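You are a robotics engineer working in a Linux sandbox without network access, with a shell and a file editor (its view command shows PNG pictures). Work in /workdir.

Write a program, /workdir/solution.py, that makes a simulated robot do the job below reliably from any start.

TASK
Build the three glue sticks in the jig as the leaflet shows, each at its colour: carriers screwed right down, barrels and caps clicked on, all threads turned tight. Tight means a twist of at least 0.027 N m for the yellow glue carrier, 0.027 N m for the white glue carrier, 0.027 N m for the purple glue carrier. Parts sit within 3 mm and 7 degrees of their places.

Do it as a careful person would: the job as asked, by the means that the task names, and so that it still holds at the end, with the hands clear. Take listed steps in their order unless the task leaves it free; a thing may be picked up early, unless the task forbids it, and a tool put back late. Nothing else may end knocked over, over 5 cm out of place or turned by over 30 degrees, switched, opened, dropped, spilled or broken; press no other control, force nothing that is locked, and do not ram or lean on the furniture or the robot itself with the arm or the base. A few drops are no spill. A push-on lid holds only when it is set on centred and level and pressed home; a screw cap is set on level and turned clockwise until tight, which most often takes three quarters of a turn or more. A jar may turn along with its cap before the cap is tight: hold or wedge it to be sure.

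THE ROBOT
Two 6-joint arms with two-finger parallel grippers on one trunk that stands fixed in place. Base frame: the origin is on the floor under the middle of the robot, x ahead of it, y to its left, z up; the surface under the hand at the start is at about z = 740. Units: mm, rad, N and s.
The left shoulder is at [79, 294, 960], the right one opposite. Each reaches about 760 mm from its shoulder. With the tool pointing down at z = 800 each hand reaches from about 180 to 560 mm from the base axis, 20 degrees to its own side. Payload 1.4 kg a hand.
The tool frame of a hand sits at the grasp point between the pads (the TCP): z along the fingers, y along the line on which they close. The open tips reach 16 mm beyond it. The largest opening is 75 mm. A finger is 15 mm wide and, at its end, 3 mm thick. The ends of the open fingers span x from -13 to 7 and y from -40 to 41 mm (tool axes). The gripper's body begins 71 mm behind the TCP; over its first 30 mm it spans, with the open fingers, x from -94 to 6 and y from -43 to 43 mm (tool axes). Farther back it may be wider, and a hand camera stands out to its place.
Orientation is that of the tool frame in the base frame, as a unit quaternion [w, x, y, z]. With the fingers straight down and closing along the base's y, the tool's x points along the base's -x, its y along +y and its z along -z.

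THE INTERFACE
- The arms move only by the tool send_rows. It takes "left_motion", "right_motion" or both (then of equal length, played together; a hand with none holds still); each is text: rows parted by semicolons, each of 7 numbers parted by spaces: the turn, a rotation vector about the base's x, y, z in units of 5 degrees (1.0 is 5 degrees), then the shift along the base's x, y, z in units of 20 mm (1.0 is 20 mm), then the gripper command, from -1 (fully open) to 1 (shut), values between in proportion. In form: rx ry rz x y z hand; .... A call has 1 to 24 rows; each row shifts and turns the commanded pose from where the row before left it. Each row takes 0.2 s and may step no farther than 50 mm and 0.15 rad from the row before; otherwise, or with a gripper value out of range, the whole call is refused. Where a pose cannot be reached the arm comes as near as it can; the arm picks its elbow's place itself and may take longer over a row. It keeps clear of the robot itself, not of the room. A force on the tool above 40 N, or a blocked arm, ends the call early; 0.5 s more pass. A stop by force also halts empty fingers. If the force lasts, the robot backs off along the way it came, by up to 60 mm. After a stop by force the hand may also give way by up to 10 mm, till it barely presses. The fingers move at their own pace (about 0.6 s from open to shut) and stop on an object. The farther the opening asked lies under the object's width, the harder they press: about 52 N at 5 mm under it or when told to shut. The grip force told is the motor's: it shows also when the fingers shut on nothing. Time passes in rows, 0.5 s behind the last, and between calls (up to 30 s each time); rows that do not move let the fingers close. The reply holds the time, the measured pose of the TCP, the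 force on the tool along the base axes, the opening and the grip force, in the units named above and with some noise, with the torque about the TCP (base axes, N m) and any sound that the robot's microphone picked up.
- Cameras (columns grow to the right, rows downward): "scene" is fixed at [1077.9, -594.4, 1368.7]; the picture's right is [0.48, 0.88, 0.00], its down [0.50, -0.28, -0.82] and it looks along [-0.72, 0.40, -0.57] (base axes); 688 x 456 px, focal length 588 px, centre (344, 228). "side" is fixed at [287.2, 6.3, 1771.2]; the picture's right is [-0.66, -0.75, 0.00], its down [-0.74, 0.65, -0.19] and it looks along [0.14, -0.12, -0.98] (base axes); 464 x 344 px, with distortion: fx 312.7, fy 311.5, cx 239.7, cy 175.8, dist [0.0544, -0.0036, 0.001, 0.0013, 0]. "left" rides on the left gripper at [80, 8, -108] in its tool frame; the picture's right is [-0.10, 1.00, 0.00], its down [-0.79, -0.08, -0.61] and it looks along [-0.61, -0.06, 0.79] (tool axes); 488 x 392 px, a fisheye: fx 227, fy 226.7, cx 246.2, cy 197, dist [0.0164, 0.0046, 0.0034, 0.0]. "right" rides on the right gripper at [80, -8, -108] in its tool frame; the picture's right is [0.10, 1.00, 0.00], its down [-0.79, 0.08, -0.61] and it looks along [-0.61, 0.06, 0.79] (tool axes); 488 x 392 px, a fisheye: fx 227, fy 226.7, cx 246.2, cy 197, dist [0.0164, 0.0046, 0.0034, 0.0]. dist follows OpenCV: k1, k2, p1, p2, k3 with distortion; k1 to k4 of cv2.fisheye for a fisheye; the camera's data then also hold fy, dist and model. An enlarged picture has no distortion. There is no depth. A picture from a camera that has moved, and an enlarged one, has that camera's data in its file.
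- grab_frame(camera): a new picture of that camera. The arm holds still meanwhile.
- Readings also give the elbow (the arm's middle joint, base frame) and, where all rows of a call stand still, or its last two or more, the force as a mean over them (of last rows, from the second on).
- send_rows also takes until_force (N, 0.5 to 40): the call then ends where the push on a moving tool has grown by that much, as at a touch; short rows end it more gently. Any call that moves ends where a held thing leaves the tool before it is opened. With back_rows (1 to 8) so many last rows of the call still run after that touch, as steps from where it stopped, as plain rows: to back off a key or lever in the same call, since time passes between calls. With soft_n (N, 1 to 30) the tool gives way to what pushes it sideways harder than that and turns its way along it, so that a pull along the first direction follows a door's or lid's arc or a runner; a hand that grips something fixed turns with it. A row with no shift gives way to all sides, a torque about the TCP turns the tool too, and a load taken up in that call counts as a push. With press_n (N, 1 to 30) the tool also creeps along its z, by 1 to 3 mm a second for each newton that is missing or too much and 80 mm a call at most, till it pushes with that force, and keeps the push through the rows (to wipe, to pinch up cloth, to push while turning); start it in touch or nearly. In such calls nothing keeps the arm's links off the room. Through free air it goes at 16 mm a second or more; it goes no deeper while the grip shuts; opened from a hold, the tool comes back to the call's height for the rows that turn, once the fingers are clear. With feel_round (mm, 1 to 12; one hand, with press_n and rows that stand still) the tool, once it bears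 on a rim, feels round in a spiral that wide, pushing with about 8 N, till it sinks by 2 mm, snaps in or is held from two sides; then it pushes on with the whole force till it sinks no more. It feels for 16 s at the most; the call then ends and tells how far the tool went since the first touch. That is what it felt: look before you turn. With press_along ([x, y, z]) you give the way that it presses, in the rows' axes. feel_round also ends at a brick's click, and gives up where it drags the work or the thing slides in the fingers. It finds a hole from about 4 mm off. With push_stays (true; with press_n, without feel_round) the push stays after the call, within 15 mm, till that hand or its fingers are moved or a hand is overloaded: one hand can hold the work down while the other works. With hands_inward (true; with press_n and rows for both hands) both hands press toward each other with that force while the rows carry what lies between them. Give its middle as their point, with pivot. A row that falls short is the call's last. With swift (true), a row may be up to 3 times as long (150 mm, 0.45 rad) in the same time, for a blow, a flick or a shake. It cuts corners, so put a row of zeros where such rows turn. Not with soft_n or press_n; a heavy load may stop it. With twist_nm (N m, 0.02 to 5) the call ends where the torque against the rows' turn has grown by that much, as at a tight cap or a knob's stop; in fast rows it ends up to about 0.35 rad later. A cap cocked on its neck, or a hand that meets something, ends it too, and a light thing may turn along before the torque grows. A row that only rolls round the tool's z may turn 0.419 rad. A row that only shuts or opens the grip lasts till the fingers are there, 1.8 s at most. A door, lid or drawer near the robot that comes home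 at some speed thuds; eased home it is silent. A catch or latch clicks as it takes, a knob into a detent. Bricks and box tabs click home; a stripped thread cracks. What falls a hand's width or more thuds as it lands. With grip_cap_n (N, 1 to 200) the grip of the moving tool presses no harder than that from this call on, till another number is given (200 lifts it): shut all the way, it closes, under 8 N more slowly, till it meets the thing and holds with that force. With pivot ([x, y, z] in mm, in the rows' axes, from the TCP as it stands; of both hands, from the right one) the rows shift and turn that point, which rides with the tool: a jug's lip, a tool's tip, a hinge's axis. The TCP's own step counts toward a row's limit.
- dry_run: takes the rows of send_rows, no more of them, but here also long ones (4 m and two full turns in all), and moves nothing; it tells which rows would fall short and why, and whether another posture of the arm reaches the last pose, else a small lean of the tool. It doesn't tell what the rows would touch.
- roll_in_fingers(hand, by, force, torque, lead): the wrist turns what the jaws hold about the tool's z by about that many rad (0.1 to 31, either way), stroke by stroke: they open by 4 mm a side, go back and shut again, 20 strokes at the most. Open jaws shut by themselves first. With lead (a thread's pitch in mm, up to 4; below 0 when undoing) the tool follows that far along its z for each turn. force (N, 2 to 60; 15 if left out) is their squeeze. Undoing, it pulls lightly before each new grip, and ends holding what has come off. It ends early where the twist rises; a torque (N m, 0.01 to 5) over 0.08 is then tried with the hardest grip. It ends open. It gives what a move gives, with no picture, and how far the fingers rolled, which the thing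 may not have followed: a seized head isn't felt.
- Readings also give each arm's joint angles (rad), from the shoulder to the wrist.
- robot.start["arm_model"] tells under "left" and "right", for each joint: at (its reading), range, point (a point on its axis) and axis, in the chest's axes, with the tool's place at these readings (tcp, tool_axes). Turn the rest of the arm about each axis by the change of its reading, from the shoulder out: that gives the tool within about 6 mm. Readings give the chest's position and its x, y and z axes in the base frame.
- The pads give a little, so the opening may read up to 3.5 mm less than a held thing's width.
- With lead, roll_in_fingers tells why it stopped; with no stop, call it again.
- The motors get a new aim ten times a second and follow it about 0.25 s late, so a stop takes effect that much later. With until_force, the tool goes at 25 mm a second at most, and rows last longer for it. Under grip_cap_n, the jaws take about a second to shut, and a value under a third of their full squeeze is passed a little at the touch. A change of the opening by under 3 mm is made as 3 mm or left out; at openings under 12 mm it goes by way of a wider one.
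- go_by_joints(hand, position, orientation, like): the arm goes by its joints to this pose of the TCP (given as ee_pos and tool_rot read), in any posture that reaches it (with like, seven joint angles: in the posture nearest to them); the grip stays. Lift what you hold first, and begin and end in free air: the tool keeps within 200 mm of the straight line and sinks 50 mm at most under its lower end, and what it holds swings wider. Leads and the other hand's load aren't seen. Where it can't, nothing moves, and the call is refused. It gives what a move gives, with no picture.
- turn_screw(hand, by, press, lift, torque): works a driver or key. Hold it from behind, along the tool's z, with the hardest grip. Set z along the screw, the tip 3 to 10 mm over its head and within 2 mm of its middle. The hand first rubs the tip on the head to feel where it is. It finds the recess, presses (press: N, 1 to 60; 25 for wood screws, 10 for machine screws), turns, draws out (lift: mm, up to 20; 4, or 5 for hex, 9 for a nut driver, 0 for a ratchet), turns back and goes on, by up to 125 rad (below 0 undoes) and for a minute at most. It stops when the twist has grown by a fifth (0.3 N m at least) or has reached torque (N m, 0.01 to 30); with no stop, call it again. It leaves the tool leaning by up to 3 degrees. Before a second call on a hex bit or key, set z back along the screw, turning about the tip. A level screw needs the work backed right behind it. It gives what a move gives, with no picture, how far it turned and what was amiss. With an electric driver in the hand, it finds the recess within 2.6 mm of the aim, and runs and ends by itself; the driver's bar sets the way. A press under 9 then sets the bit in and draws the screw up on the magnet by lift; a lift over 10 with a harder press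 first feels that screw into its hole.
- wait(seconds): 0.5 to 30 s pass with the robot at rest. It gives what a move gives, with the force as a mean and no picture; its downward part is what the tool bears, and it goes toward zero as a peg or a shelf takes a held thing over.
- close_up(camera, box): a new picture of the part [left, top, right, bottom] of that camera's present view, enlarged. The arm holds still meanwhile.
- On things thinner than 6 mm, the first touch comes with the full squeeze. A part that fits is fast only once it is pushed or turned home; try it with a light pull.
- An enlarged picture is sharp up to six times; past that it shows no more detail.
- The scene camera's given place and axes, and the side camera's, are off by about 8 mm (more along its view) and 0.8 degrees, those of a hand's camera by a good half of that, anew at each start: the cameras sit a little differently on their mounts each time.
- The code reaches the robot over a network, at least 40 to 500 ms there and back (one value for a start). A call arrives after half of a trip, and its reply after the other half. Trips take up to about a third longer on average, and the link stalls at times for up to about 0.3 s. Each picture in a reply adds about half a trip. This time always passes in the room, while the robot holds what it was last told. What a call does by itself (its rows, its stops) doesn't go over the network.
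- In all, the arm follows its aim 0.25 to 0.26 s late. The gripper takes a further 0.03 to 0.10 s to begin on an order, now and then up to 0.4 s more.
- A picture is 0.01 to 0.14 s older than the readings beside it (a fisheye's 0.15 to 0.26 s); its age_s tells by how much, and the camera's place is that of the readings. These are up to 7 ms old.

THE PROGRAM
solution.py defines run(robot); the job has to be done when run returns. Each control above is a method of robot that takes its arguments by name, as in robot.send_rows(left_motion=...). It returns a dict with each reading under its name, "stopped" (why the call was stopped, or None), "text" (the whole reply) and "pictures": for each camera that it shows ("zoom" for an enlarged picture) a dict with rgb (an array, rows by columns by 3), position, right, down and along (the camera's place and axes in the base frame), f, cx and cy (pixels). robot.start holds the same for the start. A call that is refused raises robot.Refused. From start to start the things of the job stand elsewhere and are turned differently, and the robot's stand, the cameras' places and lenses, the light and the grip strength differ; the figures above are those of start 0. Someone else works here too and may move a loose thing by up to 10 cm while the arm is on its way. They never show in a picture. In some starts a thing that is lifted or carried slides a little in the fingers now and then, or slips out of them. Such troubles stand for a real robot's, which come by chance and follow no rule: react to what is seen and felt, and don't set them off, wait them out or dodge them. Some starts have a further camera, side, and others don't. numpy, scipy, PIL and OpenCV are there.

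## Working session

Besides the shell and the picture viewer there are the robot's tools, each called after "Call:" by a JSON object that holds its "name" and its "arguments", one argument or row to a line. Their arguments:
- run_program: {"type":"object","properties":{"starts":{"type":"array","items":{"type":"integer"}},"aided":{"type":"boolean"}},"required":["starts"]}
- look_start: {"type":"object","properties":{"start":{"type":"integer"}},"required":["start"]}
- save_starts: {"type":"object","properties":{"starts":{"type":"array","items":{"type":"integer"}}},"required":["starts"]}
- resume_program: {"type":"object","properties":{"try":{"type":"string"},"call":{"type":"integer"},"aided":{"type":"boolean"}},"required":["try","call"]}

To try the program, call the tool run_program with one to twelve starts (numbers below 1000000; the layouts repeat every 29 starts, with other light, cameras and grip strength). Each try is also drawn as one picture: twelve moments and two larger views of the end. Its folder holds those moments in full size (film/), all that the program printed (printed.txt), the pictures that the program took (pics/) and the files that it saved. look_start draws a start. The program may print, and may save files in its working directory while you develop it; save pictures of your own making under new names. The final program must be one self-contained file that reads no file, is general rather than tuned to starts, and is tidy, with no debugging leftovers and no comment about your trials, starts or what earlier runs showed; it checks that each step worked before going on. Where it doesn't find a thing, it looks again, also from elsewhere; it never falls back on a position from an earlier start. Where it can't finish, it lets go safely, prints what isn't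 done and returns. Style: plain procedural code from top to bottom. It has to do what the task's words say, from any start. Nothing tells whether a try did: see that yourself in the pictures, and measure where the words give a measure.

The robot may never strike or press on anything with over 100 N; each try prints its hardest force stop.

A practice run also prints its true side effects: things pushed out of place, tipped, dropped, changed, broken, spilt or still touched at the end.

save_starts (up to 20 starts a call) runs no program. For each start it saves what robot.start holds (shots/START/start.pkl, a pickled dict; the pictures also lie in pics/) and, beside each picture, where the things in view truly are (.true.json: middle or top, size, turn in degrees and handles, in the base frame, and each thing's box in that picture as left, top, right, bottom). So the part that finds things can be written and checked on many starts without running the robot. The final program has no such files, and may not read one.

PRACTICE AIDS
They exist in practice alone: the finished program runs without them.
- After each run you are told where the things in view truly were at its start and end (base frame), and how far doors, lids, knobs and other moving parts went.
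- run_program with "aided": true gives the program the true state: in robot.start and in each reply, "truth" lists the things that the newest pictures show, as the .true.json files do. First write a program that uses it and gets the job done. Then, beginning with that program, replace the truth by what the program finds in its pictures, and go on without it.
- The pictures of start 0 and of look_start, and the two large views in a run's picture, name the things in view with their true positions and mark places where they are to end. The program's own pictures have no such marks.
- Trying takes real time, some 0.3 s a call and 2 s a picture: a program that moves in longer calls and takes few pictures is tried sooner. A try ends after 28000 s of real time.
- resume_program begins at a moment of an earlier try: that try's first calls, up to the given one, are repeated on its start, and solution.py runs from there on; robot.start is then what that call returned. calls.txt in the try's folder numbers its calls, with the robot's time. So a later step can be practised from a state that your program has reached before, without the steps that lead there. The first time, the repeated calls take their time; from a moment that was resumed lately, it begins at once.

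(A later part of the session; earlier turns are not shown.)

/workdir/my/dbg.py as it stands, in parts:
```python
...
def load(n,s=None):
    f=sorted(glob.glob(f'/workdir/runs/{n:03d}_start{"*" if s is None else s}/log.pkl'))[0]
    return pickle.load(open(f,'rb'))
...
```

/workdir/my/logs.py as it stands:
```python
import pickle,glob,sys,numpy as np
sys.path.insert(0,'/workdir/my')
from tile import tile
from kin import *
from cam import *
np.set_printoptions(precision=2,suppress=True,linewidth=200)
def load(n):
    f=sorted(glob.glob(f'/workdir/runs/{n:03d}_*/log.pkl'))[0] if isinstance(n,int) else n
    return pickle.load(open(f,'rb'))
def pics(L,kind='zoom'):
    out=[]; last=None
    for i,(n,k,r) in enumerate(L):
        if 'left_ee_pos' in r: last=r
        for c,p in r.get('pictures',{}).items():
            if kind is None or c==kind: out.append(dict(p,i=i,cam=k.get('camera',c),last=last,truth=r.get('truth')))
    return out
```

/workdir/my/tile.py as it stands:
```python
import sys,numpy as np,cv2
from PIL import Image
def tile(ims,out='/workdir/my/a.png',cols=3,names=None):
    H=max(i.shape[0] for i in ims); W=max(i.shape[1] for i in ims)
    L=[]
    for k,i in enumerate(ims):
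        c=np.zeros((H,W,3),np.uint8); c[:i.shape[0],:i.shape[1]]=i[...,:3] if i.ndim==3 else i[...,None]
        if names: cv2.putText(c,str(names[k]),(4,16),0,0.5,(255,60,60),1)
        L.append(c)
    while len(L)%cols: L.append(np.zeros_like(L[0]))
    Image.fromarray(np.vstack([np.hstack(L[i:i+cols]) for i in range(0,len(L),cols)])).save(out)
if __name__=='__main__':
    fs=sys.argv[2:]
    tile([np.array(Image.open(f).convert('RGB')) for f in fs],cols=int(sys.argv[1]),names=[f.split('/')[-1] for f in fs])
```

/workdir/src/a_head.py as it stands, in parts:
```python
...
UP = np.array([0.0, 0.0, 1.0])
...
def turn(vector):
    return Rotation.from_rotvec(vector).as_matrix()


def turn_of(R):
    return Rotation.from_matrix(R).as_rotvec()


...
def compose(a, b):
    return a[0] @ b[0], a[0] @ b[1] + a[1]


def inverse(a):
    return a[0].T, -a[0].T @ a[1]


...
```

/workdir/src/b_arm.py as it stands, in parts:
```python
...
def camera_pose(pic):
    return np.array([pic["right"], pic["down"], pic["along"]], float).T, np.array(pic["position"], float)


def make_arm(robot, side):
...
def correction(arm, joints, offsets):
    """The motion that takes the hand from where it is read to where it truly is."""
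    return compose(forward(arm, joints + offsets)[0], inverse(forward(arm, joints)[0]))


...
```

Call:
{"name": "run_program", "arguments": {
  "starts": [2,8,25]
}}

```text
start 2: the program ran to its end; ended at 100 s after 74 calls; force stops 0; side effects: none; picture: runs/010_start2/film.png
truly, at the start (base frame, mm): yellow twist knob middle [391.0, 172.0, 774.0], turned -66.0 degrees; yellow glue core middle [495.0, 137.0, 778.0], turned -66.0 degrees; white twist knob middle [423.0, 104.0, 774.0], turned -66.0 degrees; white glue core middle [433.0, 273.0, 778.0], turned -66.0 degrees; purple twist knob middle [360.0, 240.0, 774.0], turned -66.0 degrees; purple glue core middle [464.0, 205.0, 778.0], turned -66.0 degrees; yellow glue carrier middle [350.0, 70.0, 750.0], turned -66.0 degrees; yellow stick barrel middle [460.0, -398.0, 786.0], turned -102.0 degrees; yellow sample cap middle [331.0, -447.0, 758.0], turned -102.0 degrees; white glue carrier middle [319.0, 139.0, 750.0], turned -66.0 degrees; white stick barrel middle [476.0, -324.0, 786.0], turned -102.0 degrees; white sample cap middle [363.0, -300.0, 758.0], turned -102.0 degrees; purple glue carrier middle [288.0, 207.0, 750.0], turned -66.0 degrees; purple stick barrel middle [444.0, -471.0, 786.0], turned -102.0 degrees; purple sample cap middle [347.0, -373.0, 758.0], turned -102.0 degrees; kitting tray middle [401.0, -385.0, 745.0], turned -102.0 degrees
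truly, at the end (base frame, mm): yellow twist knob middle [391.0, 172.0, 774.0], turned -66.0 degrees; yellow glue core middle [495.0, 137.0, 778.0], turned -66.0 degrees; white twist knob middle [423.0, 104.0, 774.0], turned -66.0 degrees; white glue core middle [433.0, 273.0, 778.0], turned -66.0 degrees; purple twist knob middle [360.0, 240.0, 774.0], turned -66.0 degrees; purple glue core middle [464.0, 205.0, 778.0], turned -66.0 degrees; yellow glue carrier middle [350.0, 70.0, 750.0], turned -66.0 degrees; yellow stick barrel middle [460.0, -398.0, 786.0], turned -102.0 degrees; yellow sample cap middle [331.0, -447.0, 758.0], turned -102.0 degrees; white glue carrier middle [319.0, 139.0, 750.0], turned -66.0 degrees; white stick barrel middle [476.0, -324.0, 786.0], turned -102.0 degrees; white sample cap middle [363.0, -300.0, 758.0], turned -102.0 degrees; purple glue carrier middle [288.0, 207.0, 750.0], turned -66.0 degrees; purple stick barrel middle [444.0, -471.0, 786.0], turned -102.0 degrees; purple sample cap middle [347.0, -373.0, 758.0], turned -102.0 degrees; kitting tray middle [401.0, -385.0, 745.0], turned -102.0 degrees

start 8: the program ran to its end; ended at 101 s after 74 calls; force stops 0; side effects: none; picture: runs/010_start8/film.png
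truly, at the start (base frame, mm): yellow twist knob middle [493.0, 174.0, 774.0], turned -81.0 degrees; yellow glue core middle [583.0, 112.0, 778.0], turned -81.0 degrees; white twist knob middle [504.0, 100.0, 774.0], turned -81.0 degrees; white glue core middle [561.0, 260.0, 778.0], turned -81.0 degrees; purple twist knob middle [482.0, 248.0, 774.0], turned -81.0 degrees; purple glue core middle [572.0, 186.0, 778.0], turned -81.0 degrees; yellow glue carrier middle [425.0, 88.0, 750.0], turned -81.0 degrees; yellow stick barrel middle [539.0, -386.0, 786.0], turned -95.0 degrees; yellow sample cap middle [418.0, -452.0, 758.0], turned -95.0 degrees; white glue carrier middle [414.0, 162.0, 750.0], turned -81.0 degrees; white stick barrel middle [545.0, -312.0, 786.0], turned -95.0 degrees; white sample cap middle [431.0, -302.0, 758.0], turned -95.0 degrees; purple glue carrier middle [402.0, 236.0, 750.0], turned -81.0 degrees; purple stick barrel middle [533.0, -461.0, 786.0], turned -95.0 degrees; purple sample cap middle [424.0, -377.0, 758.0], turned -95.0 degrees; kitting tray middle [479.0, -381.0, 745.0], turned -95.0 degrees
truly, at the end (base frame, mm): yellow twist knob middle [493.0, 174.0, 774.0], turned -81.0 degrees; yellow glue core middle [583.0, 112.0, 778.0], turned -81.0 degrees; white twist knob middle [504.0, 100.0, 774.0], turned -81.0 degrees; white glue core middle [561.0, 260.0, 778.0], turned -81.0 degrees; purple twist knob middle [482.0, 248.0, 774.0], turned -81.0 degrees; purple glue core middle [572.0, 186.0, 778.0], turned -81.0 degrees; yellow glue carrier middle [425.0, 88.0, 750.0], turned -81.0 degrees; yellow stick barrel middle [539.0, -386.0, 786.0], turned -95.0 degrees; yellow sample cap middle [418.0, -452.0, 758.0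], turned -95.0 degrees; white glue carrier middle [414.0, 162.0, 750.0], turned -81.0 degrees; white stick barrel middle [545.0, -312.0, 786.0], turned -95.0 degrees; white sample cap middle [431.0, -302.0, 758.0], turned -95.0 degrees; purple glue carrier middle [402.0, 236.0, 750.0], turned -81.0 degrees; purple stick barrel middle [533.0, -461.0, 786.0], turned -95.0 degrees; purple sample cap middle [424.0, -377.0, 758.0], turned -95.0 degrees; kitting tray middle [479.0, -381.0, 745.0], turned -95.0 degrees

start 25: the program ran to its end; ended at 89 s after 74 calls; force stops 0; side effects: none; picture: runs/010_start25/film.png
truly, at the start (base frame, mm): yellow twist knob middle [476.0, 83.0, 774.0], turned -64.0 degrees; yellow glue core middle [581.0, 51.0, 778.0], turned -64.0 degrees; white twist knob middle [509.0, 16.0, 774.0], turned -64.0 degrees; white glue core middle [515.0, 186.0, 778.0], turned -64.0 degrees; purple twist knob middle [443.0, 150.0, 774.0], turned -64.0 degrees; purple glue core middle [548.0, 118.0, 778.0], turned -64.0 degrees; yellow glue carrier middle [437.0, -19.0, 750.0], turned -64.0 degrees; yellow stick barrel middle [583.0, -522.0, 786.0], turned -93.0 degrees; yellow sample cap middle [465.0, -591.0, 758.0], turned -93.0 degrees; white glue carrier middle [404.0, 48.0, 750.0], turned -64.0 degrees; white stick barrel middle [587.0, -447.0, 786.0], turned -93.0 degrees; white sample cap middle [473.0, -441.0, 758.0], turned -93.0 degrees; purple glue carrier middle [371.0, 115.0, 750.0], turned -64.0 degrees; purple stick barrel middle [580.0, -597.0, 786.0], turned -93.0 degrees; purple sample cap middle [469.0, -516.0, 758.0], turned -93.0 degrees; kitting tray middle [476.0, 83.0, 745.0], turned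 -64.0 degrees
truly, at the end (base frame, mm): yellow twist knob middle [476.0, 83.0, 774.0], turned -64.0 degrees; yellow glue core middle [581.0, 51.0, 778.0], turned -64.0 degrees; white twist knob middle [509.0, 16.0, 774.0], turned -64.0 degrees; white glue core middle [515.0, 186.0, 778.0], turned -64.0 degrees; purple twist knob middle [443.0, 150.0, 774.0], turned -64.0 degrees; purple glue core middle [548.0, 118.0, 778.0], turned -64.0 degrees; yellow glue carrier middle [437.0, -19.0, 750.0], turned -64.0 degrees; yellow stick barrel middle [583.0, -522.0, 786.0], turned -93.0 degrees; yellow sample cap middle [465.0, -591.0, 758.0], turned -93.0 degrees; white glue carrier middle [404.0, 48.0, 750.0], turned -64.0 degrees; white stick barrel middle [587.0, -447.0, 786.0], turned -93.0 degrees; white sample cap middle [473.0, -441.0, 758.0], turned -93.0 degrees; purple glue carrier middle [371.0, 115.0, 750.0], turned -64.0 degrees; purple stick barrel middle [580.0, -597.0, 786.0], turned -93.0 degrees; purple sample cap middle [469.0, -516.0, 758.0], turned -93.0 degrees; kitting tray middle [476.0, 83.0, 745.0], turned -64.0 degrees
```

```bash
cd /workdir; ls; cat mk.sh; cat src/a_head.py src/b_arm.py
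```

```text
__pycache__
mk.sh
my
pics
runs
shots
solution.py
src
start0
#!/bin/bash
cd /workdir; cat src/*.py my/dev.py my/$1.py > solution.py; python3 -m py_compile solution.py
"""Build three glue sticks in the jig: knobs, carriers, cores, barrels, caps.

Lengths are in mm, angles in rad, forces in N. A pose is a pair (R, p) in the base frame.
"""
from types import SimpleNamespace

import cv2
import numpy as np
from scipy.spatial.transform import Rotation

DEG = np.pi / 180
UP = np.array([0.0, 0.0, 1.0])
TABLE_Z = 740.0
TRAY_Z = 744.0
COLOURS = ("yellow", "white", "purple")

# The jig, from the floor of its middle socket: x away from the labels, y along the row.
JIG_Z = 752.0
SOCKET_PITCH = 80.0
SOCKET_DEPTH = 5.5
SOCKET_FLATS = (13.85, 20.43)
LABEL = (-42.0, -27.0, 18.0)

# The parts, from the middle of their foot: outline as (radius, height), with the further
# rims that show, and the knob's hexagon as (half width across flats, height).
SHAPES = {
    "knob": dict(outline=[(13.1, 13.5), (13.1, 17.5), (11.4, 19.6), (2.55, 19.6), (2.55, 57.0), (1.25, 60.6)],
                 rims=[(11.4, 19.6), (1.25, 60.6)], hexagon=(13.5, 13.5)),
    "carrier": dict(outline=[(12.5, 0.0), (12.5, 12.0)], rims=[(12.5, 0.0), (12.5, 12.0), (4.05, 12.0)]),
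    "core": dict(outline=[(12.25, 0.0), (12.25, 65.6), (10.4, 67.6)], rims=[(12.25, 0.0), (12.25, 65.6), (10.4, 67.6)]),
    "barrel": dict(outline=[(15.8, 0.0), (15.8, 69.2), (14.35, 69.2), (14.35, 83.5)],
                   rims=[(15.8, 0.0), (15.8, 69.2), (14.35, 83.5), (13.2, 83.5)]),
    "cap": dict(outline=[(16.5, 0.0), (16.5, 27.75), (15.5, 28.75)], rims=[(16.5, 0.0), (16.5, 27.75), (15.5, 28.75)]),
}


# ---------------------------------------------------------------- geometry

def turn(vector):
    return Rotation.from_rotvec(vector).as_matrix()


def turn_of(R):
    return Rotation.from_matrix(R).as_rotvec()


def unit(v):
    return v / (np.linalg.norm(v, axis=-1, keepdims=True) + 1e-12)


def compose(a, b):
    return a[0] @ b[0], a[0] @ b[1] + a[1]


def inverse(a):
    return a[0].T, -a[0].T @ a[1]


def shifted(pose, by):
    return pose[0], pose[1] + by


def upright(point, yaw=0.0):
    return turn(yaw * UP), np.array(point, float)


def yaw_of(R):
    return np.arctan2(R[1, 0] - R[0, 1], R[0, 0] + R[1, 1])


def lean_of(R):
    return np.arccos(np.clip(R[2, 2], -1, 1))


def wrap(angle, period):
    return (angle + period / 2) % period - period / 2


def tool_axes(yaw, tilt):
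    """Fingers pointing down, tilted forward by tilt, with forward at the heading yaw."""
    return turn(yaw * UP) @ turn([0, -tilt, 0]) @ np.diag([-1.0, 1.0, -1.0])


# ---------------------------------------------------------------- the arms

JOINTS = [0, 1, 3, 4, 5, 6]


def camera_pose(pic):
    return np.array([pic["right"], pic["down"], pic["along"]], float).T, np.array(pic["position"], float)


def make_arm(robot, side):
    start = robot.start
    model = {key: np.array(value, float) for key, value in start["arm_model"][side].items()}
    chest = np.array(start["chest axes"], float).T, np.array(start["chest position"], float)
    arm = SimpleNamespace(robot=robot, side=side, lens=start["pictures"][side], offsets=np.zeros(6))
    arm.axes = unit(model["axis"][JOINTS]) @ chest[0].T
    arm.points = model["point"][JOINTS] @ chest[0].T + chest[1]
    arm.at, arm.limits = model["at"][JOINTS], model["range"][JOINTS]
    arm.tool_at = compose(chest, (Rotation.from_matrix(model["tool_axes"].T).as_matrix(), model["tcp"]))
    take_readings(arm, start)
    arm.mount_given = compose(inverse(arm.read), camera_pose(arm.lens))
    arm.mount = arm.mount_given
    arm.aim, arm.width = arm.read, arm.opening
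    arm.sightings = []
    return arm


def take_readings(arm, reply):
    w, x, y, z = reply[arm.side + "_tool_rot"]
    arm.read = Rotation.from_quat([x, y, z, w]).as_matrix(), np.array(reply[arm.side + "_ee_pos"], float)
    arm.joints = np.array(reply[arm.side + "_joint angles"], float)[JOINTS]
    arm.force = np.array(reply[arm.side + "_ft_force"], float)
    arm.opening, arm.squeeze = reply[arm.side + "_opening"], reply[arm.side + "_finger_force"]


def forward(arm, joints):
    """The tool's pose at these joint angles, and its slopes (shift, then turn) by each joint."""
    chain, axes, points = (np.eye(3), np.zeros(3)), [], []
    for axis, point, R in zip(arm.axes, arm.points, turn(arm.axes * (joints - arm.at)[:, None])):
        axes.append(chain[0] @ axis)
        points.append(chain[0] @ point + chain[1])
        chain = compose(chain, (R, point - R @ point))
    pose = compose(chain, arm.tool_at)
    return pose, np.c_[np.cross(axes, pose[1] - np.array(points)), axes].T


def solve_joints(arm, pose):
    """Joint angles for a pose of the tool, and whether they reach it."""
    joints, scale = arm.at.copy(), np.array([200, 200, 200, 1, 1, 1])
    for _ in range(40):
        (R, p), slopes = forward(arm, joints)
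        miss, slopes = np.r_[pose[1] - p, turn_of(pose[0] @ R.T)] / scale, slopes / scale[:, None]
        if np.linalg.norm(miss) < 1e-3:
            return joints, True
        change = slopes.T @ np.linalg.solve(slopes @ slopes.T + 2e-3 * np.eye(6), miss)
        joints = np.clip(joints + change / max(1, abs(change).max() / 0.4), *arm.limits.T)
    return joints, False


def correction(arm, joints, offsets):
    """The motion that takes the hand from where it is read to where it truly is."""
    return compose(forward(arm, joints + offsets)[0], inverse(forward(arm, joints)[0]))


def tool_pose(arm):
    return compose(correction(arm, arm.joints, arm.offsets), arm.read)


def as_read(arm, pose):
    joints = solve_joints(arm, pose)[0] - arm.offsets
    return compose(inverse(correction(arm, joints, arm.offsets)), pose)


def heading(arm, point):
    return np.arctan2(*(point - arm.points[0])[1::-1])


def distance(arm, point):
    return np.hypot(*(point - arm.points[0])[:2])


def rows_between(a, b, step_mm, step_turn):
    spin, shift = turn_of(b[0] @ a[0].T), b[1] - a[1]
    count = int(max(1, np.ceil(np.linalg.norm(shift) / step_mm), np.ceil(np.linalg.norm(spin) / step_turn)))
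    return [np.r_[spin / (5 * DEG), shift / 20] / count] * count


def send(arm, rows, **options):
    """Play rows at the present grip; after a stop or a press the aim is where the tool stands."""
    grip = float(np.clip(1 - 2 * arm.width / 75, -1, 1))
    for first in range(0, len(rows), 24):
        part = rows[first:first + 24]
        text = "; ".join(" ".join("%.5f" % value for value in (*row, grip)) for row in part)
        reply = arm.robot.send_rows(**{arm.side + "_motion": text}, **options)
        take_readings(arm, reply)
        for row in part:
            arm.aim = turn(row[:3] * 5 * DEG) @ arm.aim[0], arm.aim[1] + row[3:] * 20
        if reply["stopped"] or "press_n" in options or "soft_n" in options:
            arm.aim = arm.read
        if reply["stopped"]:
            break
    return reply


STILL = np.zeros(6)


def move(arm, *poses, step_mm=30.0, step_turn=0.12, rest=0, **options):
    """Take the tool in straight lines through true poses."""
    rows, last = [], arm.aim
    for pose in poses:
        goal = as_read(arm, pose)
        rows += rows_between(last, goal, step_mm, step_turn)
        last = goal
    return send(arm, rows + [STILL] * rest, **options)


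def set_grip(arm, width, **options):
    arm.width = width
    return send(arm, [STILL], **options)


# ---------------------------------------------------------------- the hand cameras

def placed(pic, pose):
    (right, down, along), position = pose[0].T, pose[1]
    return dict(pic, right=right, down=down, along=along, position=position)


def with_true_pose(arm, pic):
    arm.read = compose(camera_pose(pic), inverse(arm.mount_given))
    return dict(placed(pic, compose(tool_pose(arm), arm.mount)), read=arm.read, joints=arm.joints)


def wide_picture(arm):
    return with_true_pose(arm, arm.robot.grab_frame(camera=arm.side)["pictures"][arm.side])


def close_picture(arm, point, radius):
    """An enlarged picture of the ball of this radius round a point."""
    lens = placed(arm.lens, compose(tool_pose(arm), arm.mount))
    size = np.array(lens["rgb"].shape[1::-1])
    half = np.clip(lens["f"] * np.arctan(radius / np.linalg.norm(point - lens["position"])), 42, 150)
    middle = np.clip(project(lens, point), half, size - half)
    box = [int(value) for value in (*(middle - half), *(middle + half))]
    return with_true_pose(arm, arm.robot.close_up(camera=arm.side, box=box)["pictures"]["zoom"])
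```

```bash
cd /workdir; cat src/c_vision.py src/d_jig.py
```

```text
# ---------------------------------------------------------------- edge models

def line(a, b, count=7):
    """Edge samples from a to b, each a point and a tangent."""
    a, b = np.array(a, float), np.array(b, float)
    share = np.arange(1, count + 1)[:, None] / (count + 1)
    return np.c_[a + share * (b - a), np.tile(unit(b - a), (count, 1))]


def polygon(corners, count=7):
    return np.vstack([line(corners[i - 1], corners[i], count) for i in range(len(corners))])


def circle(radius, z):
    a = np.linspace(0, 2 * np.pi, int(4 + 3 * radius), endpoint=False)
    return np.c_[radius * np.cos(a), radius * np.sin(a), 0 * a + z, -np.sin(a), np.cos(a), 0 * a]


def hexagon(half_flats, z, y=0.0):
    a, radius = np.arange(6) * 60 * DEG, half_flats / np.cos(30 * DEG)
    return np.c_[radius * np.cos(a), y + radius * np.sin(a), np.full(6, z)]


def jig_edges():
    near, far, half = LABEL
    edges = []
    for y in (-SOCKET_PITCH, 0, SOCKET_PITCH):
        edges += [polygon(hexagon(flats, SOCKET_DEPTH, y)) for flats in SOCKET_FLATS]
        edges.append(polygon([[near, y - half, 0], [near, y + half, 0], [far, y + half, 0], [far, y - half, 0]]))
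    return np.vstack(edges)


def part_edges(kind, eye):
    """A part's rims and its outline as seen from eye, in the part's own frame."""
    shape = SHAPES[kind]
    edges = [circle(radius, z) for radius, z in shape["rims"]]
    for (r0, z0), (r1, z1) in zip(shape["outline"], shape["outline"][1:]):
        if r0 == r1:
            spread = np.arccos(min(1.0, r0 / max(np.hypot(eye[0], eye[1]), 1e-6)))
            for a in np.arctan2(eye[1], eye[0]) + np.array([-spread, spread]):
                x, y = r0 * np.cos(a), r0 * np.sin(a)
                edges.append(line([x, y, z0], [x, y, z1], int(2 + (z1 - z0) / 2.2)))
    if "hexagon" in shape:
        low, high = hexagon(shape["hexagon"][0], 0), hexagon(*shape["hexagon"])
        edges += [polygon(low), polygon(high)] + [line(a, b) for a, b in zip(low, high)]
    return np.vstack(edges)


def within(kind, points, margin=-0.15):
    """Which of the points, given in a part's frame, lie in the part grown by margin."""
    shape = SHAPES[kind]
    radii, heights = np.array(shape["outline"]).T
    x, y, z = np.moveaxis(points, -1, 0)
    found = (z > heights[0] - margin) & (z < heights[-1] + margin)
    found &= np.hypot(x, y) < np.interp(z, heights, radii) + margin
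    if "hexagon" in shape:
        flats, top = shape["hexagon"]
        across = np.maximum(abs(y), abs(y) / 2 + abs(x) * np.cos(30 * DEG))
        found |= (z > -margin) & (z < top + margin) & (across < flats + margin)
    return found


def hidden(points, eye, kind, pose, margin=-0.15):
    """Which of the points a part at this pose hides from the eye."""
    R, p = pose
    start, way = (points - p) @ R, unit(eye - points) @ R
    reach = np.r_[np.arange(0.3, 6, 0.3), np.arange(6, 130, 1.0)]
    return within(kind, start[:, None] + reach[None, :, None] * way[:, None], margin).any(axis=1)


def visible_edges(pic, kind, pose, others=()):
    """The edge samples of a part or of the jig that neither it nor the others hide."""
    R, p = pose
    eye = pic["position"]
    edges = jig_edges() if kind == "jig" else part_edges(kind, R.T @ (eye - p))
    points = edges[:, :3] @ R.T + p
    seen = np.ones(len(edges), bool) if kind == "jig" else ~hidden(points, eye, kind, pose)
    for other, place in others:
        seen &= ~hidden(points, eye, other, place, 0.7)
    return edges[seen]


# ---------------------------------------------------------------- fitting models to pictures

def project(pic, points):
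    d = np.asarray(points, float) - pic["position"]
    x, y, z = d @ pic["right"], d @ pic["down"], d @ pic["along"]
    if pic.get("model") == "fisheye":
        r = np.hypot(x, y) + 1e-9
        angle = np.arctan2(r, z)
        scale = angle * (1 + sum(k * angle ** (2 * i + 2) for i, k in enumerate(pic["dist"]))) / r
    else:
        scale = 1 / np.maximum(z, 1e-3)
    return np.stack([pic["cx"] + pic["f"] * x * scale, pic["cy"] + pic.get("fy", pic["f"]) * y * scale], -1)


def in_view(pic, uv, border=4):
    rows, columns = pic["rgb"].shape[:2]
    return (uv > border).all(-1) & (uv < [columns - border, rows - border]).all(-1)


def sample(image, uv):
    at = (uv - 0.5).astype(np.float32)
    return cv2.remap(image, at[..., 0], at[..., 1], cv2.INTER_CUBIC, borderMode=cv2.BORDER_REPLICATE)


def tones(pic):
    """The picture as brightness and two colour differences."""
    if "tones" not in pic:
        rgb = cv2.GaussianBlur(pic["rgb"].astype(np.float32), (0, 0), 0.7)
        pic["tones"] = np.dstack([rgb.mean(2), 1.2 * (rgb[..., 0] - rgb[..., 1]), 1.2 * (rgb[..., 2] - rgb[..., 1])])
    return pic["tones"]


def edge_maps(pic):
    """For eight directions, how clearly an edge with that normal runs near each pixel."""
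    if "edges" not in pic:
        soft = cv2.GaussianBlur(tones(pic), (0, 0), 0.8)
        level = cv2.blur(soft[..., 0], (15, 15))[..., None] + 25
        gx, gy = cv2.Sobel(soft, -1, 1, 0) / 4 / level, cv2.Sobel(soft, -1, 0, 1) / 4 / level
        slopes = [np.linalg.norm(gx * np.cos(a) + gy * np.sin(a), axis=2) for a in np.arange(8) * np.pi / 8]
        maps = [np.clip((slopes[i] - 1.5 * slopes[(i + 4) % 8] - 0.01) / 0.12, 0, 1) for i in range(8)]
        pic["edges"] = np.array([cv2.GaussianBlur(cv2.dilate(m, np.ones((3, 3))), (0, 0), 1.2) for m in maps])
        pic["edges"][:, [0, -1]] = pic["edges"][:, :, [0, -1]] = 0
    return pic["edges"]


def image_edges(pic, edges, pose):
    """Where edge samples fall in the picture, and their normals there."""
    points = edges[:, :3] @ pose[0].T + pose[1]
    uv = project(pic, points)
    tangent = unit(project(pic, points + 0.1 * edges[:, 3:] @ pose[0].T) - uv)
    return uv, tangent[:, ::-1] * [1, -1]


def direction(normal):
    return np.round(np.arctan2(normal[:, 1], normal[:, 0]) / (np.pi / 8)).astype(int) % 8


def edge_scores(pic, edges, pose, shifts):
    """How well the edges lie on the picture's for each of many shifts of the pose."""
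    maps, way = edge_maps(pic), direction(image_edges(pic, edges, pose)[1])
    uv = project(pic, (edges[:, :3] @ pose[0].T + pose[1])[None] + shifts[:, None])
    u, v = np.moveaxis(np.clip(uv, 0, np.array(maps.shape[:0:-1]) - 1).astype(int), -1, 0)
    return maps[way, v, u].mean(axis=1)


def nearest_edges(pic, uv, normal, reach):
    """How far along each normal the likeliest edge lies, and how clear it is."""
    steps = np.arange(-reach - 2, reach + 2.1)
    across = uv[:, None] + steps[None, :, None] * normal[:, None]
    along = normal[:, None, ::-1] * [-1, 1]
    profile = sum(sample(tones(pic), across + k * along) for k in (-2, 0, 2)) / 3
    slope = np.linalg.norm(profile[:, 2:] - profile[:, :-2], axis=2) / (profile[..., 0].mean(1)[:, None] + 25)
    before, here, after = slope[:, :-2], slope[:, 1:-1], slope[:, 2:]
    offset = steps[2:-2] + 0.5 * (before - after) / np.minimum(before - 2 * here + after, -1e-9)
    merit = np.sqrt(np.minimum(here, 0.25)) * np.exp(-0.5 * (steps[2:-2] / (0.7 * reach)) ** 2)
    merit *= (here > before) & (here >= after) & (here > 0.035)
    best = np.arange(len(uv)), merit.argmax(axis=1)
    clear = np.minimum(here[best] / 0.12, 1) * (merit[best] > 0)
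    return offset[best] * (clear > 0), clear


def fit(pic, edges_at, pose, free_mm=10.0, free_turn=0.1, reaches=(8, 6, 4, 3, 3)):
    """Move a pose till its edges lie on the picture's; gives the pose and the share that match."""
    R, p = pose
    prior = 1 / np.r_[np.broadcast_to(free_mm, 3), np.broadcast_to(free_turn, 3)] ** 2
    for reach in reaches:
        edges = edges_at((R, p))
        uv, normal = image_edges(pic, edges, (R, p))
        shown = in_view(pic, uv)
        if shown.sum() < 12:
            return pose, 0.0
        points, uv, normal = edges[shown, :3], uv[shown], normal[shown]
        offset, clear = nearest_edges(pic, uv, normal, reach)
        goal = uv + offset[:, None] * normal
        for step in range(4):
            lever = points @ R.T
            nudges = [0 * lever] + [0 * lever + e for e in np.eye(3)] + [np.cross(e, lever) for e in np.eye(3)]
            misses = ((project(pic, lever + p + 1e-3 * np.array(nudges)) - goal) * normal).sum(-1)
            miss, slopes = misses[0], (misses[1:] - misses[0]) / 1e-3
            weighted = slopes * clear / (1 + (miss * (2 + 1.5 * step) / reach) ** 2) ** 2
            moved = np.r_[p - pose[1], turn_of(R @ pose[0].T)]
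            change = -np.linalg.solve(weighted @ slopes.T + np.diag(prior), weighted @ miss + prior * moved)
            R, p = turn(change[3:]) @ R, p + change[:3]
    return (R, p), float(np.mean((clear > 0.3) & (abs(miss) < 1.2)))


def best_shift(pic, edges, pose, across):
    """The shift across the view, up to so many mm, that lays the edges best on the picture's."""
    maps = edge_maps(pic)
    uv, normal = image_edges(pic, edges, pose)
    gain = pic["f"] / ((edges[:, :3] @ pose[0].T + pose[1] - pic["position"]) @ pic["along"])
    step = 3 / gain.mean()
    span = np.arange(-np.ceil(across / step), np.ceil(across / step) + 1) * step
    u, v = (np.clip(uv[:, i, None] + gain[:, None] * span, 0, maps.shape[2 - i] - 1).astype(int) for i in (0, 1))
    scores = maps[direction(normal)[:, None, None], v[:, :, None], u[:, None, :]].mean(axis=0)
    row, column = np.unravel_index(scores.argmax(), scores.shape)
    return scores.max(), shifted(pose, span[column] * pic["right"] + span[row] * pic["down"])


def locate(pic, edges_at, poses, across, deep, free_turn, tries=3):
    """Search round each of the poses, fit the likeliest finds and give the best with its match."""
    finds = []
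    for pose in poses:
        edges, ray = edges_at(pose), pose[1] - pic["position"]
        count = 1 + 2 * int(np.ceil(deep / (0.025 * np.linalg.norm(ray))))
        if len(edges) >= 12:
            finds += [best_shift(pic, edges[::1 + len(edges) // 120], shifted(pose, depth * unit(ray)), across)
                      for depth in np.linspace(-deep, deep, count)]
    finds.sort(key=lambda find: -find[0])
    fits = [fit(pic, edges_at, pose, 10.0, free_turn) for _, pose in finds[:tries]]
    return max(fits, key=lambda result: result[1], default=(poses[0], 0.0))


# ---------------------------------------------------------------- the jig, and calibration on it

def plane_grid(x_range, y_range, z, step):
    x, y = np.meshgrid(np.arange(*x_range, step), np.arange(*y_range, step), indexing="ij")
    return np.dstack([x, y, np.full(x.shape, z)])


def hues(rgb):
    """Red and blue against green, on a log scale."""
    logs = np.log(np.maximum(rgb.astype(np.float32), 0) + 8)
    return logs[..., 0] - logs[..., 1], logs[..., 2] - logs[..., 1]


def blue_plate(pic):
    """Where a wide picture shows the jig's blue plate."""
    grid = plane_grid((280, 720), (-560, 220), JIG_Z, 4.0)
    uv = project(pic, grid)
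    red, blue = hues(sample(pic["rgb"], uv))
    bluish = np.clip(np.minimum(blue + 0.05, -red - 0.05), 0, 0.15) * in_view(pic, uv)
    score = sum(weight * cv2.blur(bluish, size, borderType=cv2.BORDER_CONSTANT)
                for weight, size in ((1, (56, 17)), (-1, (66, 33))))
    return grid[np.unravel_index(score.argmax(), score.shape)]


def find_jig(arm):
    """The jig's pose as this arm's camera sees it from where it is, or None."""
    guess = blue_plate(wide_picture(arm))
    pic = close_picture(arm, guess, 135)
    edges = jig_edges()
    poses = [(turn([a * DEG, 0, b * DEG]), guess) for a in (-4, 0, 4) for b in range(-12, 13, 4)]
    pose, match = locate(pic, lambda _: edges, poses, 24, 0.1 * np.linalg.norm(guess - pic["position"]), 0.1, 5)
    pose, match = fit(pic, lambda _: edges, pose)
    return (pic, pose) if match > 0.6 else None
```

```bash
cd /workdir; cat my/dev.py my/e4.py my/dbg.py my/kcal.py; ls runs runs/010*; cat runs/010_start2/out.txt | head -60
```

```text
import pickle, time, traceback
LOG=[]
np.set_printoptions(precision=2,suppress=True,linewidth=200)
def extra(r): return ' | '.join(l for l in r['text'].split('\n') if not l.startswith(('left_','right_','time_s','chest','right joints','left joints')))
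class Rec:
    def __init__(s,robot): s.r=robot; s.start=robot.start; s.Refused=robot.Refused; s.say=False; s.last=robot.start; LOG.append(('start',{},robot.start))
    def __getattr__(s,n):
        def f(**k):
            r=getattr(s.r,n)(**k); LOG.append((n,k,r)); s.last=r
            if 'time_s' in r:
                h=k.get('hand') or ('left' if 'left_motion' in k else 'right')
                if s.say or r['stopped'] or extra(r):
                    print('  [%d %.0fs]'%(len(LOG)-1,r['time_s']),n,h[0],{a:b for a,b in k.items() if 'motion' not in a},r[h+'_ee_pos'],'F',r[h+'_ft_force'],'T',r[h+'_torque'],'op',r[h+'_opening'],r[h+'_finger_force'],r['stopped'] or '',extra(r)[:400])
            return r
        return f
NOTES=[]
def truth(r): return {t['name']:t for t in r.get('truth',[])}
NAMES={'knob':'twist knob','carrier':'glue carrier','core':'glue core','barrel':'stick barrel','cap':'sample cap'}
def run(robot):
    import sys
    sys.stdout=open('out.txt','w',buffering=1)
    robot=Rec(robot)
    try: body(robot)
    except Exception: traceback.print_exc(file=__import__('sys').stdout)
    finally:
        pickle.dump(LOG,open('log.pkl','wb')); pickle.dump(NOTES,open('notes.pkl','wb'))
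def body(robot):
    rng=np.random.default_rng(1)
    for side,y in (('right',-220),('left',40)):
        arm=make_arm(robot,side); home=arm.read
        P=np.array([370,y,960.])
        move(arm,(tool_axes(heading(arm,P)-(0.2 if side=='left' else 0),22*DEG),P+[20,0,20]),rest=2)
        found=find_jig(arm)
        if found is None: print('no jig'); continue
        pic,jig=found; print(side,jig[1],np.degrees(turn_of(jig[0])))
        NOTES.append((side,'jig',pic,jig))
        P=np.array([400,-300 if side=='right' else 200,930.])
        move(arm,(tool_axes(heading(arm,P),0),P),rest=2)
        for w in (75,50,25):
            set_grip(arm,w); send(arm,[STILL]*2)
            t=tool_pose(arm); pic=close_picture(arm,t[1]-t[0][:,2]*8,48); NOTES.append((side,'fingers',pic,arm.opening,arm.mount_given))
        set_grip(arm,75)
        edges=jig_edges(); n=0
        while n<(14 if side=='right' else 8):
            P=jig[1]+[rng.uniform(-90,0),rng.uniform(-80,110) if side=='right' else rng.uniform(60,160),rng.uniform(110 if side=='right' else 125,170)]
            pose=(tool_axes(np.clip(heading(arm,P)+rng.uniform(-40,40)*DEG,-0.8,0.8),rng.uniform(5,35)*DEG),P)
            q,ok=solve_joints(arm,pose)
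            if not ok or q[2]<0.6: continue
            n+=1
            move(arm,pose,rest=2)
            pic=close_picture(arm,jig[1],110)
            p,m=locate(pic,lambda _:edges,[jig],14,10,0.1); p,m=fit(pic,lambda _:edges,p)
            print(p[1],np.degrees(turn_of(p[0])),round(m,2))
            if m>0.7: NOTES.append((side,'jig',pic,p))
        move(arm,home)
import sys,pickle,glob,time
sys.path.insert(0,'/workdir/my')
from tile import tile
import numpy as np, cv2
np.set_printoptions(precision=2,suppress=True,linewidth=200)
def src(*names):
    fs=sorted(glob.glob('/workdir/src/*.py')); return ''.join(open(f).read() for f in fs if not names or f.split('/')[-1][0] in names)
def load(n,s=None):
    f=sorted(glob.glob(f'/workdir/runs/{n:03d}_start{"*" if s is None else s}/log.pkl'))[0]
    return pickle.load(open(f,'rb'))
def pics(L,kind='zoom'):
    out=[]; last=None
    for i,(n,k,r) in enumerate(L):
        if 'left_ee_pos' in r: last=r
        for c,p in r.get('pictures',{}).items():
            if kind is None or c==kind: out.append(dict(p,i=i,cam=k.get('camera',c),last=last,truth=r.get('truth')))
    return out
exec(src())
def draw(pic,edges,pose,im=None,col=(255,0,0)):
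    im=pic['rgb'].copy() if im is None else im
    if len(edges)==0: return im
    uv,n=image_edges(pic,edges,pose)
    for u in uv: cv2.circle(im,(int(np.clip(u[0]-0.5,-999,999)*16),int(np.clip(u[1]-0.5,-999,999)*16)),14,col,-1,cv2.LINE_AA,4)
    return im
def flip(im): return np.ascontiguousarray(im[::-1,::-1])
from logs import *
from fit0 import *
L=load(7); Z=pics(L)[:24]; M=L[0][2]['arm_model']['right']
def jig():
    E=[]
    for y in (-80,0,80):
        E+=[poly(hexa(13.85,0,(0,y))),poly(hexa(20.43,0,(0,y))),poly([[-42,y-18,-5.5],[-42,y+18,-5.5],[-27,y+18,-5.5],[-27,y-18,-5.5]])]
    return np.vstack(E)
E=jig(); m=lambda e:E; obs=[]
for k in range(12):
    a,b=Z[2*k],Z[2*k+1]
    t=shift(a,m,np.eye(3),np.array([470,-195,758.]),30)
    R,t,i=fit(a,m,rv([0,-0.03,0.015]),t,(12,8,6,4,3,3))
    R,t,i2=fit(b,m,R,t,(16,10,6,4,3,3))
    q=np.array(a['last']['right_joint angles']); P,Q,A,T=fk(M,q)
    p=np.array(a['last']['right_ee_pos']); Rt=quat(a['last']['right_tool_rot'])
    C=np.array([a['right'],a['down'],a['along']]).T
    print(P-p,np.degrees(logR(Q@Rt.T)),Rt.T@(a['position']-p),(Rt.T@C).ravel().round(4).tolist())
    obs.append((R,t,p,Rt,A,T,a['position']))
def resid(x):
    dq,dm,dr,J=x[:6],x[6:9],x[9:12],x[12:15]; out=[]
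    for R,t,p,Rt,A,T,c in obs:
        w=A.T@dq+Rt@dr
        dt=(np.cross(A,t-T)*dq[:,None]).sum(0)+Rt@dm+np.cross(Rt@dr,t-c)
        out.append(np.r_[t+dt-J,np.degrees(logR(rv(w)@R))*5])
    return np.r_[np.concatenate(out),dq/0.04,dm/4,dr/0.007]
s=least_squares(resid,np.r_[np.zeros(12),470,-190,758])
print(np.degrees(s.x[:6]),s.x[6:9],np.degrees(s.x[9:12]),s.x[12:]); print(s.fun[:72].reshape(12,6)/[1,1,1,5,5,5])
runs:
002_start1
004_start1
005_start28
006_start0
007_start0
008_start25
009_start2
009_start25
009_start6
009_start8
010_start2
010_start25
010_start8

runs/010_start2:
calls.txt
film
film.png
log.pkl
notes.pkl
out.txt
pics
printed.txt
solution.py

runs/010_start25:
calls.txt
film
film.png
log.pkl
notes.pkl
out.txt
pics
printed.txt
solution.py

runs/010_start8:
calls.txt
film
film.png
log.pkl
notes.pkl
out.txt
pics
printed.txt
solution.py
right [ 417.59 -102.88  752.15] [-1.54 -1.95  3.71]
[425.51 -93.59 764.59] [-4.05 -2.64  2.  ] 0.63
[427.69 -92.53 756.76] [ 0.62 -1.48  3.98] 0.96
[424.46 -95.7  756.59] [ 0.1  -2.18  3.99] 0.96
[415.82 -96.18 755.31] [-0.83 -1.52  3.75] 1.0
[ 424.87 -100.33  756.16] [-0.98 -3.21  3.11] 1.0
[420.25 -97.63 756.81] [-1.72 -1.71  3.1 ] 0.96
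[422.28 -98.77 756.05] [-0.74 -2.71  3.51] 1.0
[416.32 -99.87 753.91] [-0.44 -1.65  3.93] 0.99
[426.14 -96.56 758.8 ] [-1.06 -2.23  3.27] 1.0
[421.52 -97.63 757.06] [-1.44 -1.66  3.19] 0.96
[426.   -93.35 756.37] [ 0.33 -1.87  4.17] 0.96
[426.13 -97.55 759.34] [ 0.06 -2.5   3.69] 0.52
[421.23 -98.81 756.49] [-1.2  -2.87  3.29] 0.96
[423.58 -96.58 757.91] [-0.98 -3.1   3.36] 0.98
left [ 422.18 -107.34  753.47] [-1.63  0.58  1.86]
[ 422.36 -104.11  752.58] [-1.72  0.72  2.05] 1.0
[ 422.79 -107.05  754.91] [-2.11  0.47  1.76] 0.96
[ 421.99 -106.71  753.17] [-2.    0.77  1.91] 0.97
[ 424.17 -102.14  752.72] [-1.54  0.49  2.21] 0.93
[ 419.84 -105.85  752.59] [-1.54  0.4   1.96] 0.88
[ 419.84 -106.99  753.27] [-1.96  0.73  1.82] 0.99
[ 423.89 -106.41  754.17] [-2.    0.54  2.  ] 1.0
[ 424.61 -102.87  752.77] [-1.49  0.15  2.3 ] 0.99
```

```bash
cd /workdir/my; cat > cal2.py <<'EOF'
from dbg import *
from scipy.optimize import least_squares
class R0: pass
for s in (2,8,25):
    L=load(10,s); N=pickle.load(open(f'/workdir/runs/010_start{s}/notes.pkl','rb'))
    r=R0(); r.start=L[0][2]
    arms={k:make_arm(r,k) for k in ('left','right')}
    obs=[]
    for n in N:
        if n[1]=='jig':
            pic=n[2]; obs.append((n[0],pic['read'],pic['joints'],compose(inverse(camera_pose(pic)),n[3])))
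    def unpack(x,k):
        i=0 if k=='right' else 12
        a=arms[k]; return x[i:i+6],compose(a.mount_given,(turn(x[i+9:i+12]),x[i+6:i+9]))
    def res(x):
        out=[]
        for k,read,q,seen in obs:
            off,m=unpack(x,k)
            P=compose(compose(compose(correction(arms[k],q,off),read),m),seen)
            out.append(np.r_[P[1]-x[24:27],np.degrees(turn_of(P[0]@turn(x[27]*UP).T))*5])
        pri=np.r_[np.full(6,0.04),np.full(3,5),np.full(3,0.01)]
        return np.r_[np.concatenate(out),x[:24]/np.r_[pri,pri]]
    x0=np.r_[np.zeros(24),N[0][3][1],0]
    S=least_squares(res,x0,loss='soft_l1')
    x=S.x; cov=np.linalg.inv(S.jac.T@S.jac); sd=np.sqrt(np.diag(cov))
    print('start',s,'jig',x[24:27],np.degrees(x[27]),'sd',sd[24:27],np.degrees(sd[27]))
    for i,k in ((0,'right'),(12,'left')):
        print(k,np.degrees(x[i:i+6]),x[i+6:i+9],np.degrees(x[i+9:i+12]),'sd',np.degrees(sd[i:i+6]),sd[i+6:i+9],np.degrees(sd[i+9:i+12]))
    r_=S.fun[:6*len(obs)].reshape(-1,6)/[1,1,1,5,5,5]
    print('rms',np.sqrt((r_**2).mean(0)),'med',np.median(abs(r_),0))
    if s==2: print(r_)
EOF
python3 cal2.py
```

```text
start 2 jig [415.93 -99.68 750.26] -0.3722622897721211 sd [1.5  2.25 3.2 ] 0.3425604593367005
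right [-0.54  0.29  0.46  0.55 -0.27  3.71] [-0.74  1.58  2.51] [0.26 0.07 0.26] sd [0.35 0.32 0.59 0.58 0.17 0.64] [1.7  1.59 1.31] [0.16 0.39 0.5 ]
left [ 0.53  0.14  0.67 -0.1   0.97 -2.22] [-0.46  2.79 -3.28] [ 0.05 -0.16  0.01] sd [0.26 0.55 0.8  0.67 0.22 0.64] [1.95 2.46 2.06] [0.21 0.38 0.47]
rms [0.68 0.78 0.48 0.09 0.08 0.13] med [0.49 0.66 0.22 0.07 0.04 0.06]
[[ 0.61  0.09 -1.08 -0.13  0.06  0.1 ]
 [ 0.83 -0.49  0.61  0.14  0.26 -0.02]
 [-0.07  0.49  0.51  0.17  0.02  0.15]
 [-0.53 -0.38 -0.03 -0.11  0.07 -0.11]
 [ 0.17 -0.66  0.05  0.1  -0.1  -0.06]
 [-0.48  0.98  0.13 -0.06 -0.02 -0.05]
 [ 0.18 -0.92 -0.25 -0.    0.01 -0.05]
 [-0.35 -1.11 -0.64 -0.1   0.13 -0.04]
 [ 0.29  0.81  0.29  0.06 -0.1  -0.06]
 [ 0.49  0.09  0.08 -0.04  0.01 -0.16]
 [-0.5   1.32  0.21  0.16  0.13  0.26]
 [ 0.08 -0.64 -0.06  0.   -0.02 -0.04]
 [-0.7   0.9  -0.07  0.07  0.01  0.19]
 [-0.24 -0.   -1.1   0.04  0.04 -0.15]
 [ 0.72  0.65 -0.21 -0.01  0.05  0.06]
 [-0.85 -0.89  0.24  0.06 -0.02  0.01]
 [ 1.19  0.34 -0.32 -0.11 -0.02  0.16]
 [-0.    0.57 -0.16  0.    0.07  0.01]
 [-1.48 -1.42  0.65 -0.04 -0.   -0.27]
 [-0.47 -1.17  0.84 -0.16 -0.04 -0.05]
 [ 1.45  0.75  0.02  0.01 -0.02  0.22]
 [-0.02  0.19 -0.06  0.08  0.05  0.01]]
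start 8 jig [ 570.45 -111.85  751.55] -1.27505037701365 sd [1.4  2.68 4.44] 0.31531940351348203
right [-1.63  0.73 -0.32  1.09 -0.68 -1.98] [-0.9   0.77  2.22] [-0.34 -0.27 -0.35] sd [0.3  0.31 0.64 0.64 0.16 0.69] [1.76 2.21 1.45] [0.14 0.43 0.54]
left [ 2.23  0.54 -0.54 -2.49  2.44 -0.18] [ 3.96 -0.31 -2.7 ] [-0.24  0.22  0.06] sd [0.28 0.44 1.09 0.99 0.24 0.62] [2.1  3.07 2.02] [0.23 0.4  0.47]
rms [0.44 0.96 0.37 0.09 0.1  0.13] med [0.28 0.49 0.22 0.06 0.04 0.09]
start 25 jig [ 530.49 -201.69  747.66] 0.4728869504172969 sd [1.36 3.33 4.08] 0.41073450791815336
right [ 1.   -0.17  0.67 -3.69  2.07 -3.52] [ 0.18 -2.96  0.51] [-0.13 -0.05 -0.23] sd [0.41 0.31 0.64 0.66 0.15 0.62] [1.59 1.91 1.29] [0.13 0.38 0.48]
left [ 0.44  0.95 -0.08 -2.19  2.12 -3.19] [  0.93   1.15 -11.86] [0.49 0.08 0.18] sd [0.27 0.5  0.94 0.81 0.23 0.65] [1.93 3.04 1.95] [0.23 0.4  0.49]
rms [0.53 0.76 0.47 0.12 0.08 0.14] med [0.25 0.39 0.18 0.09 0.05 0.09]
```

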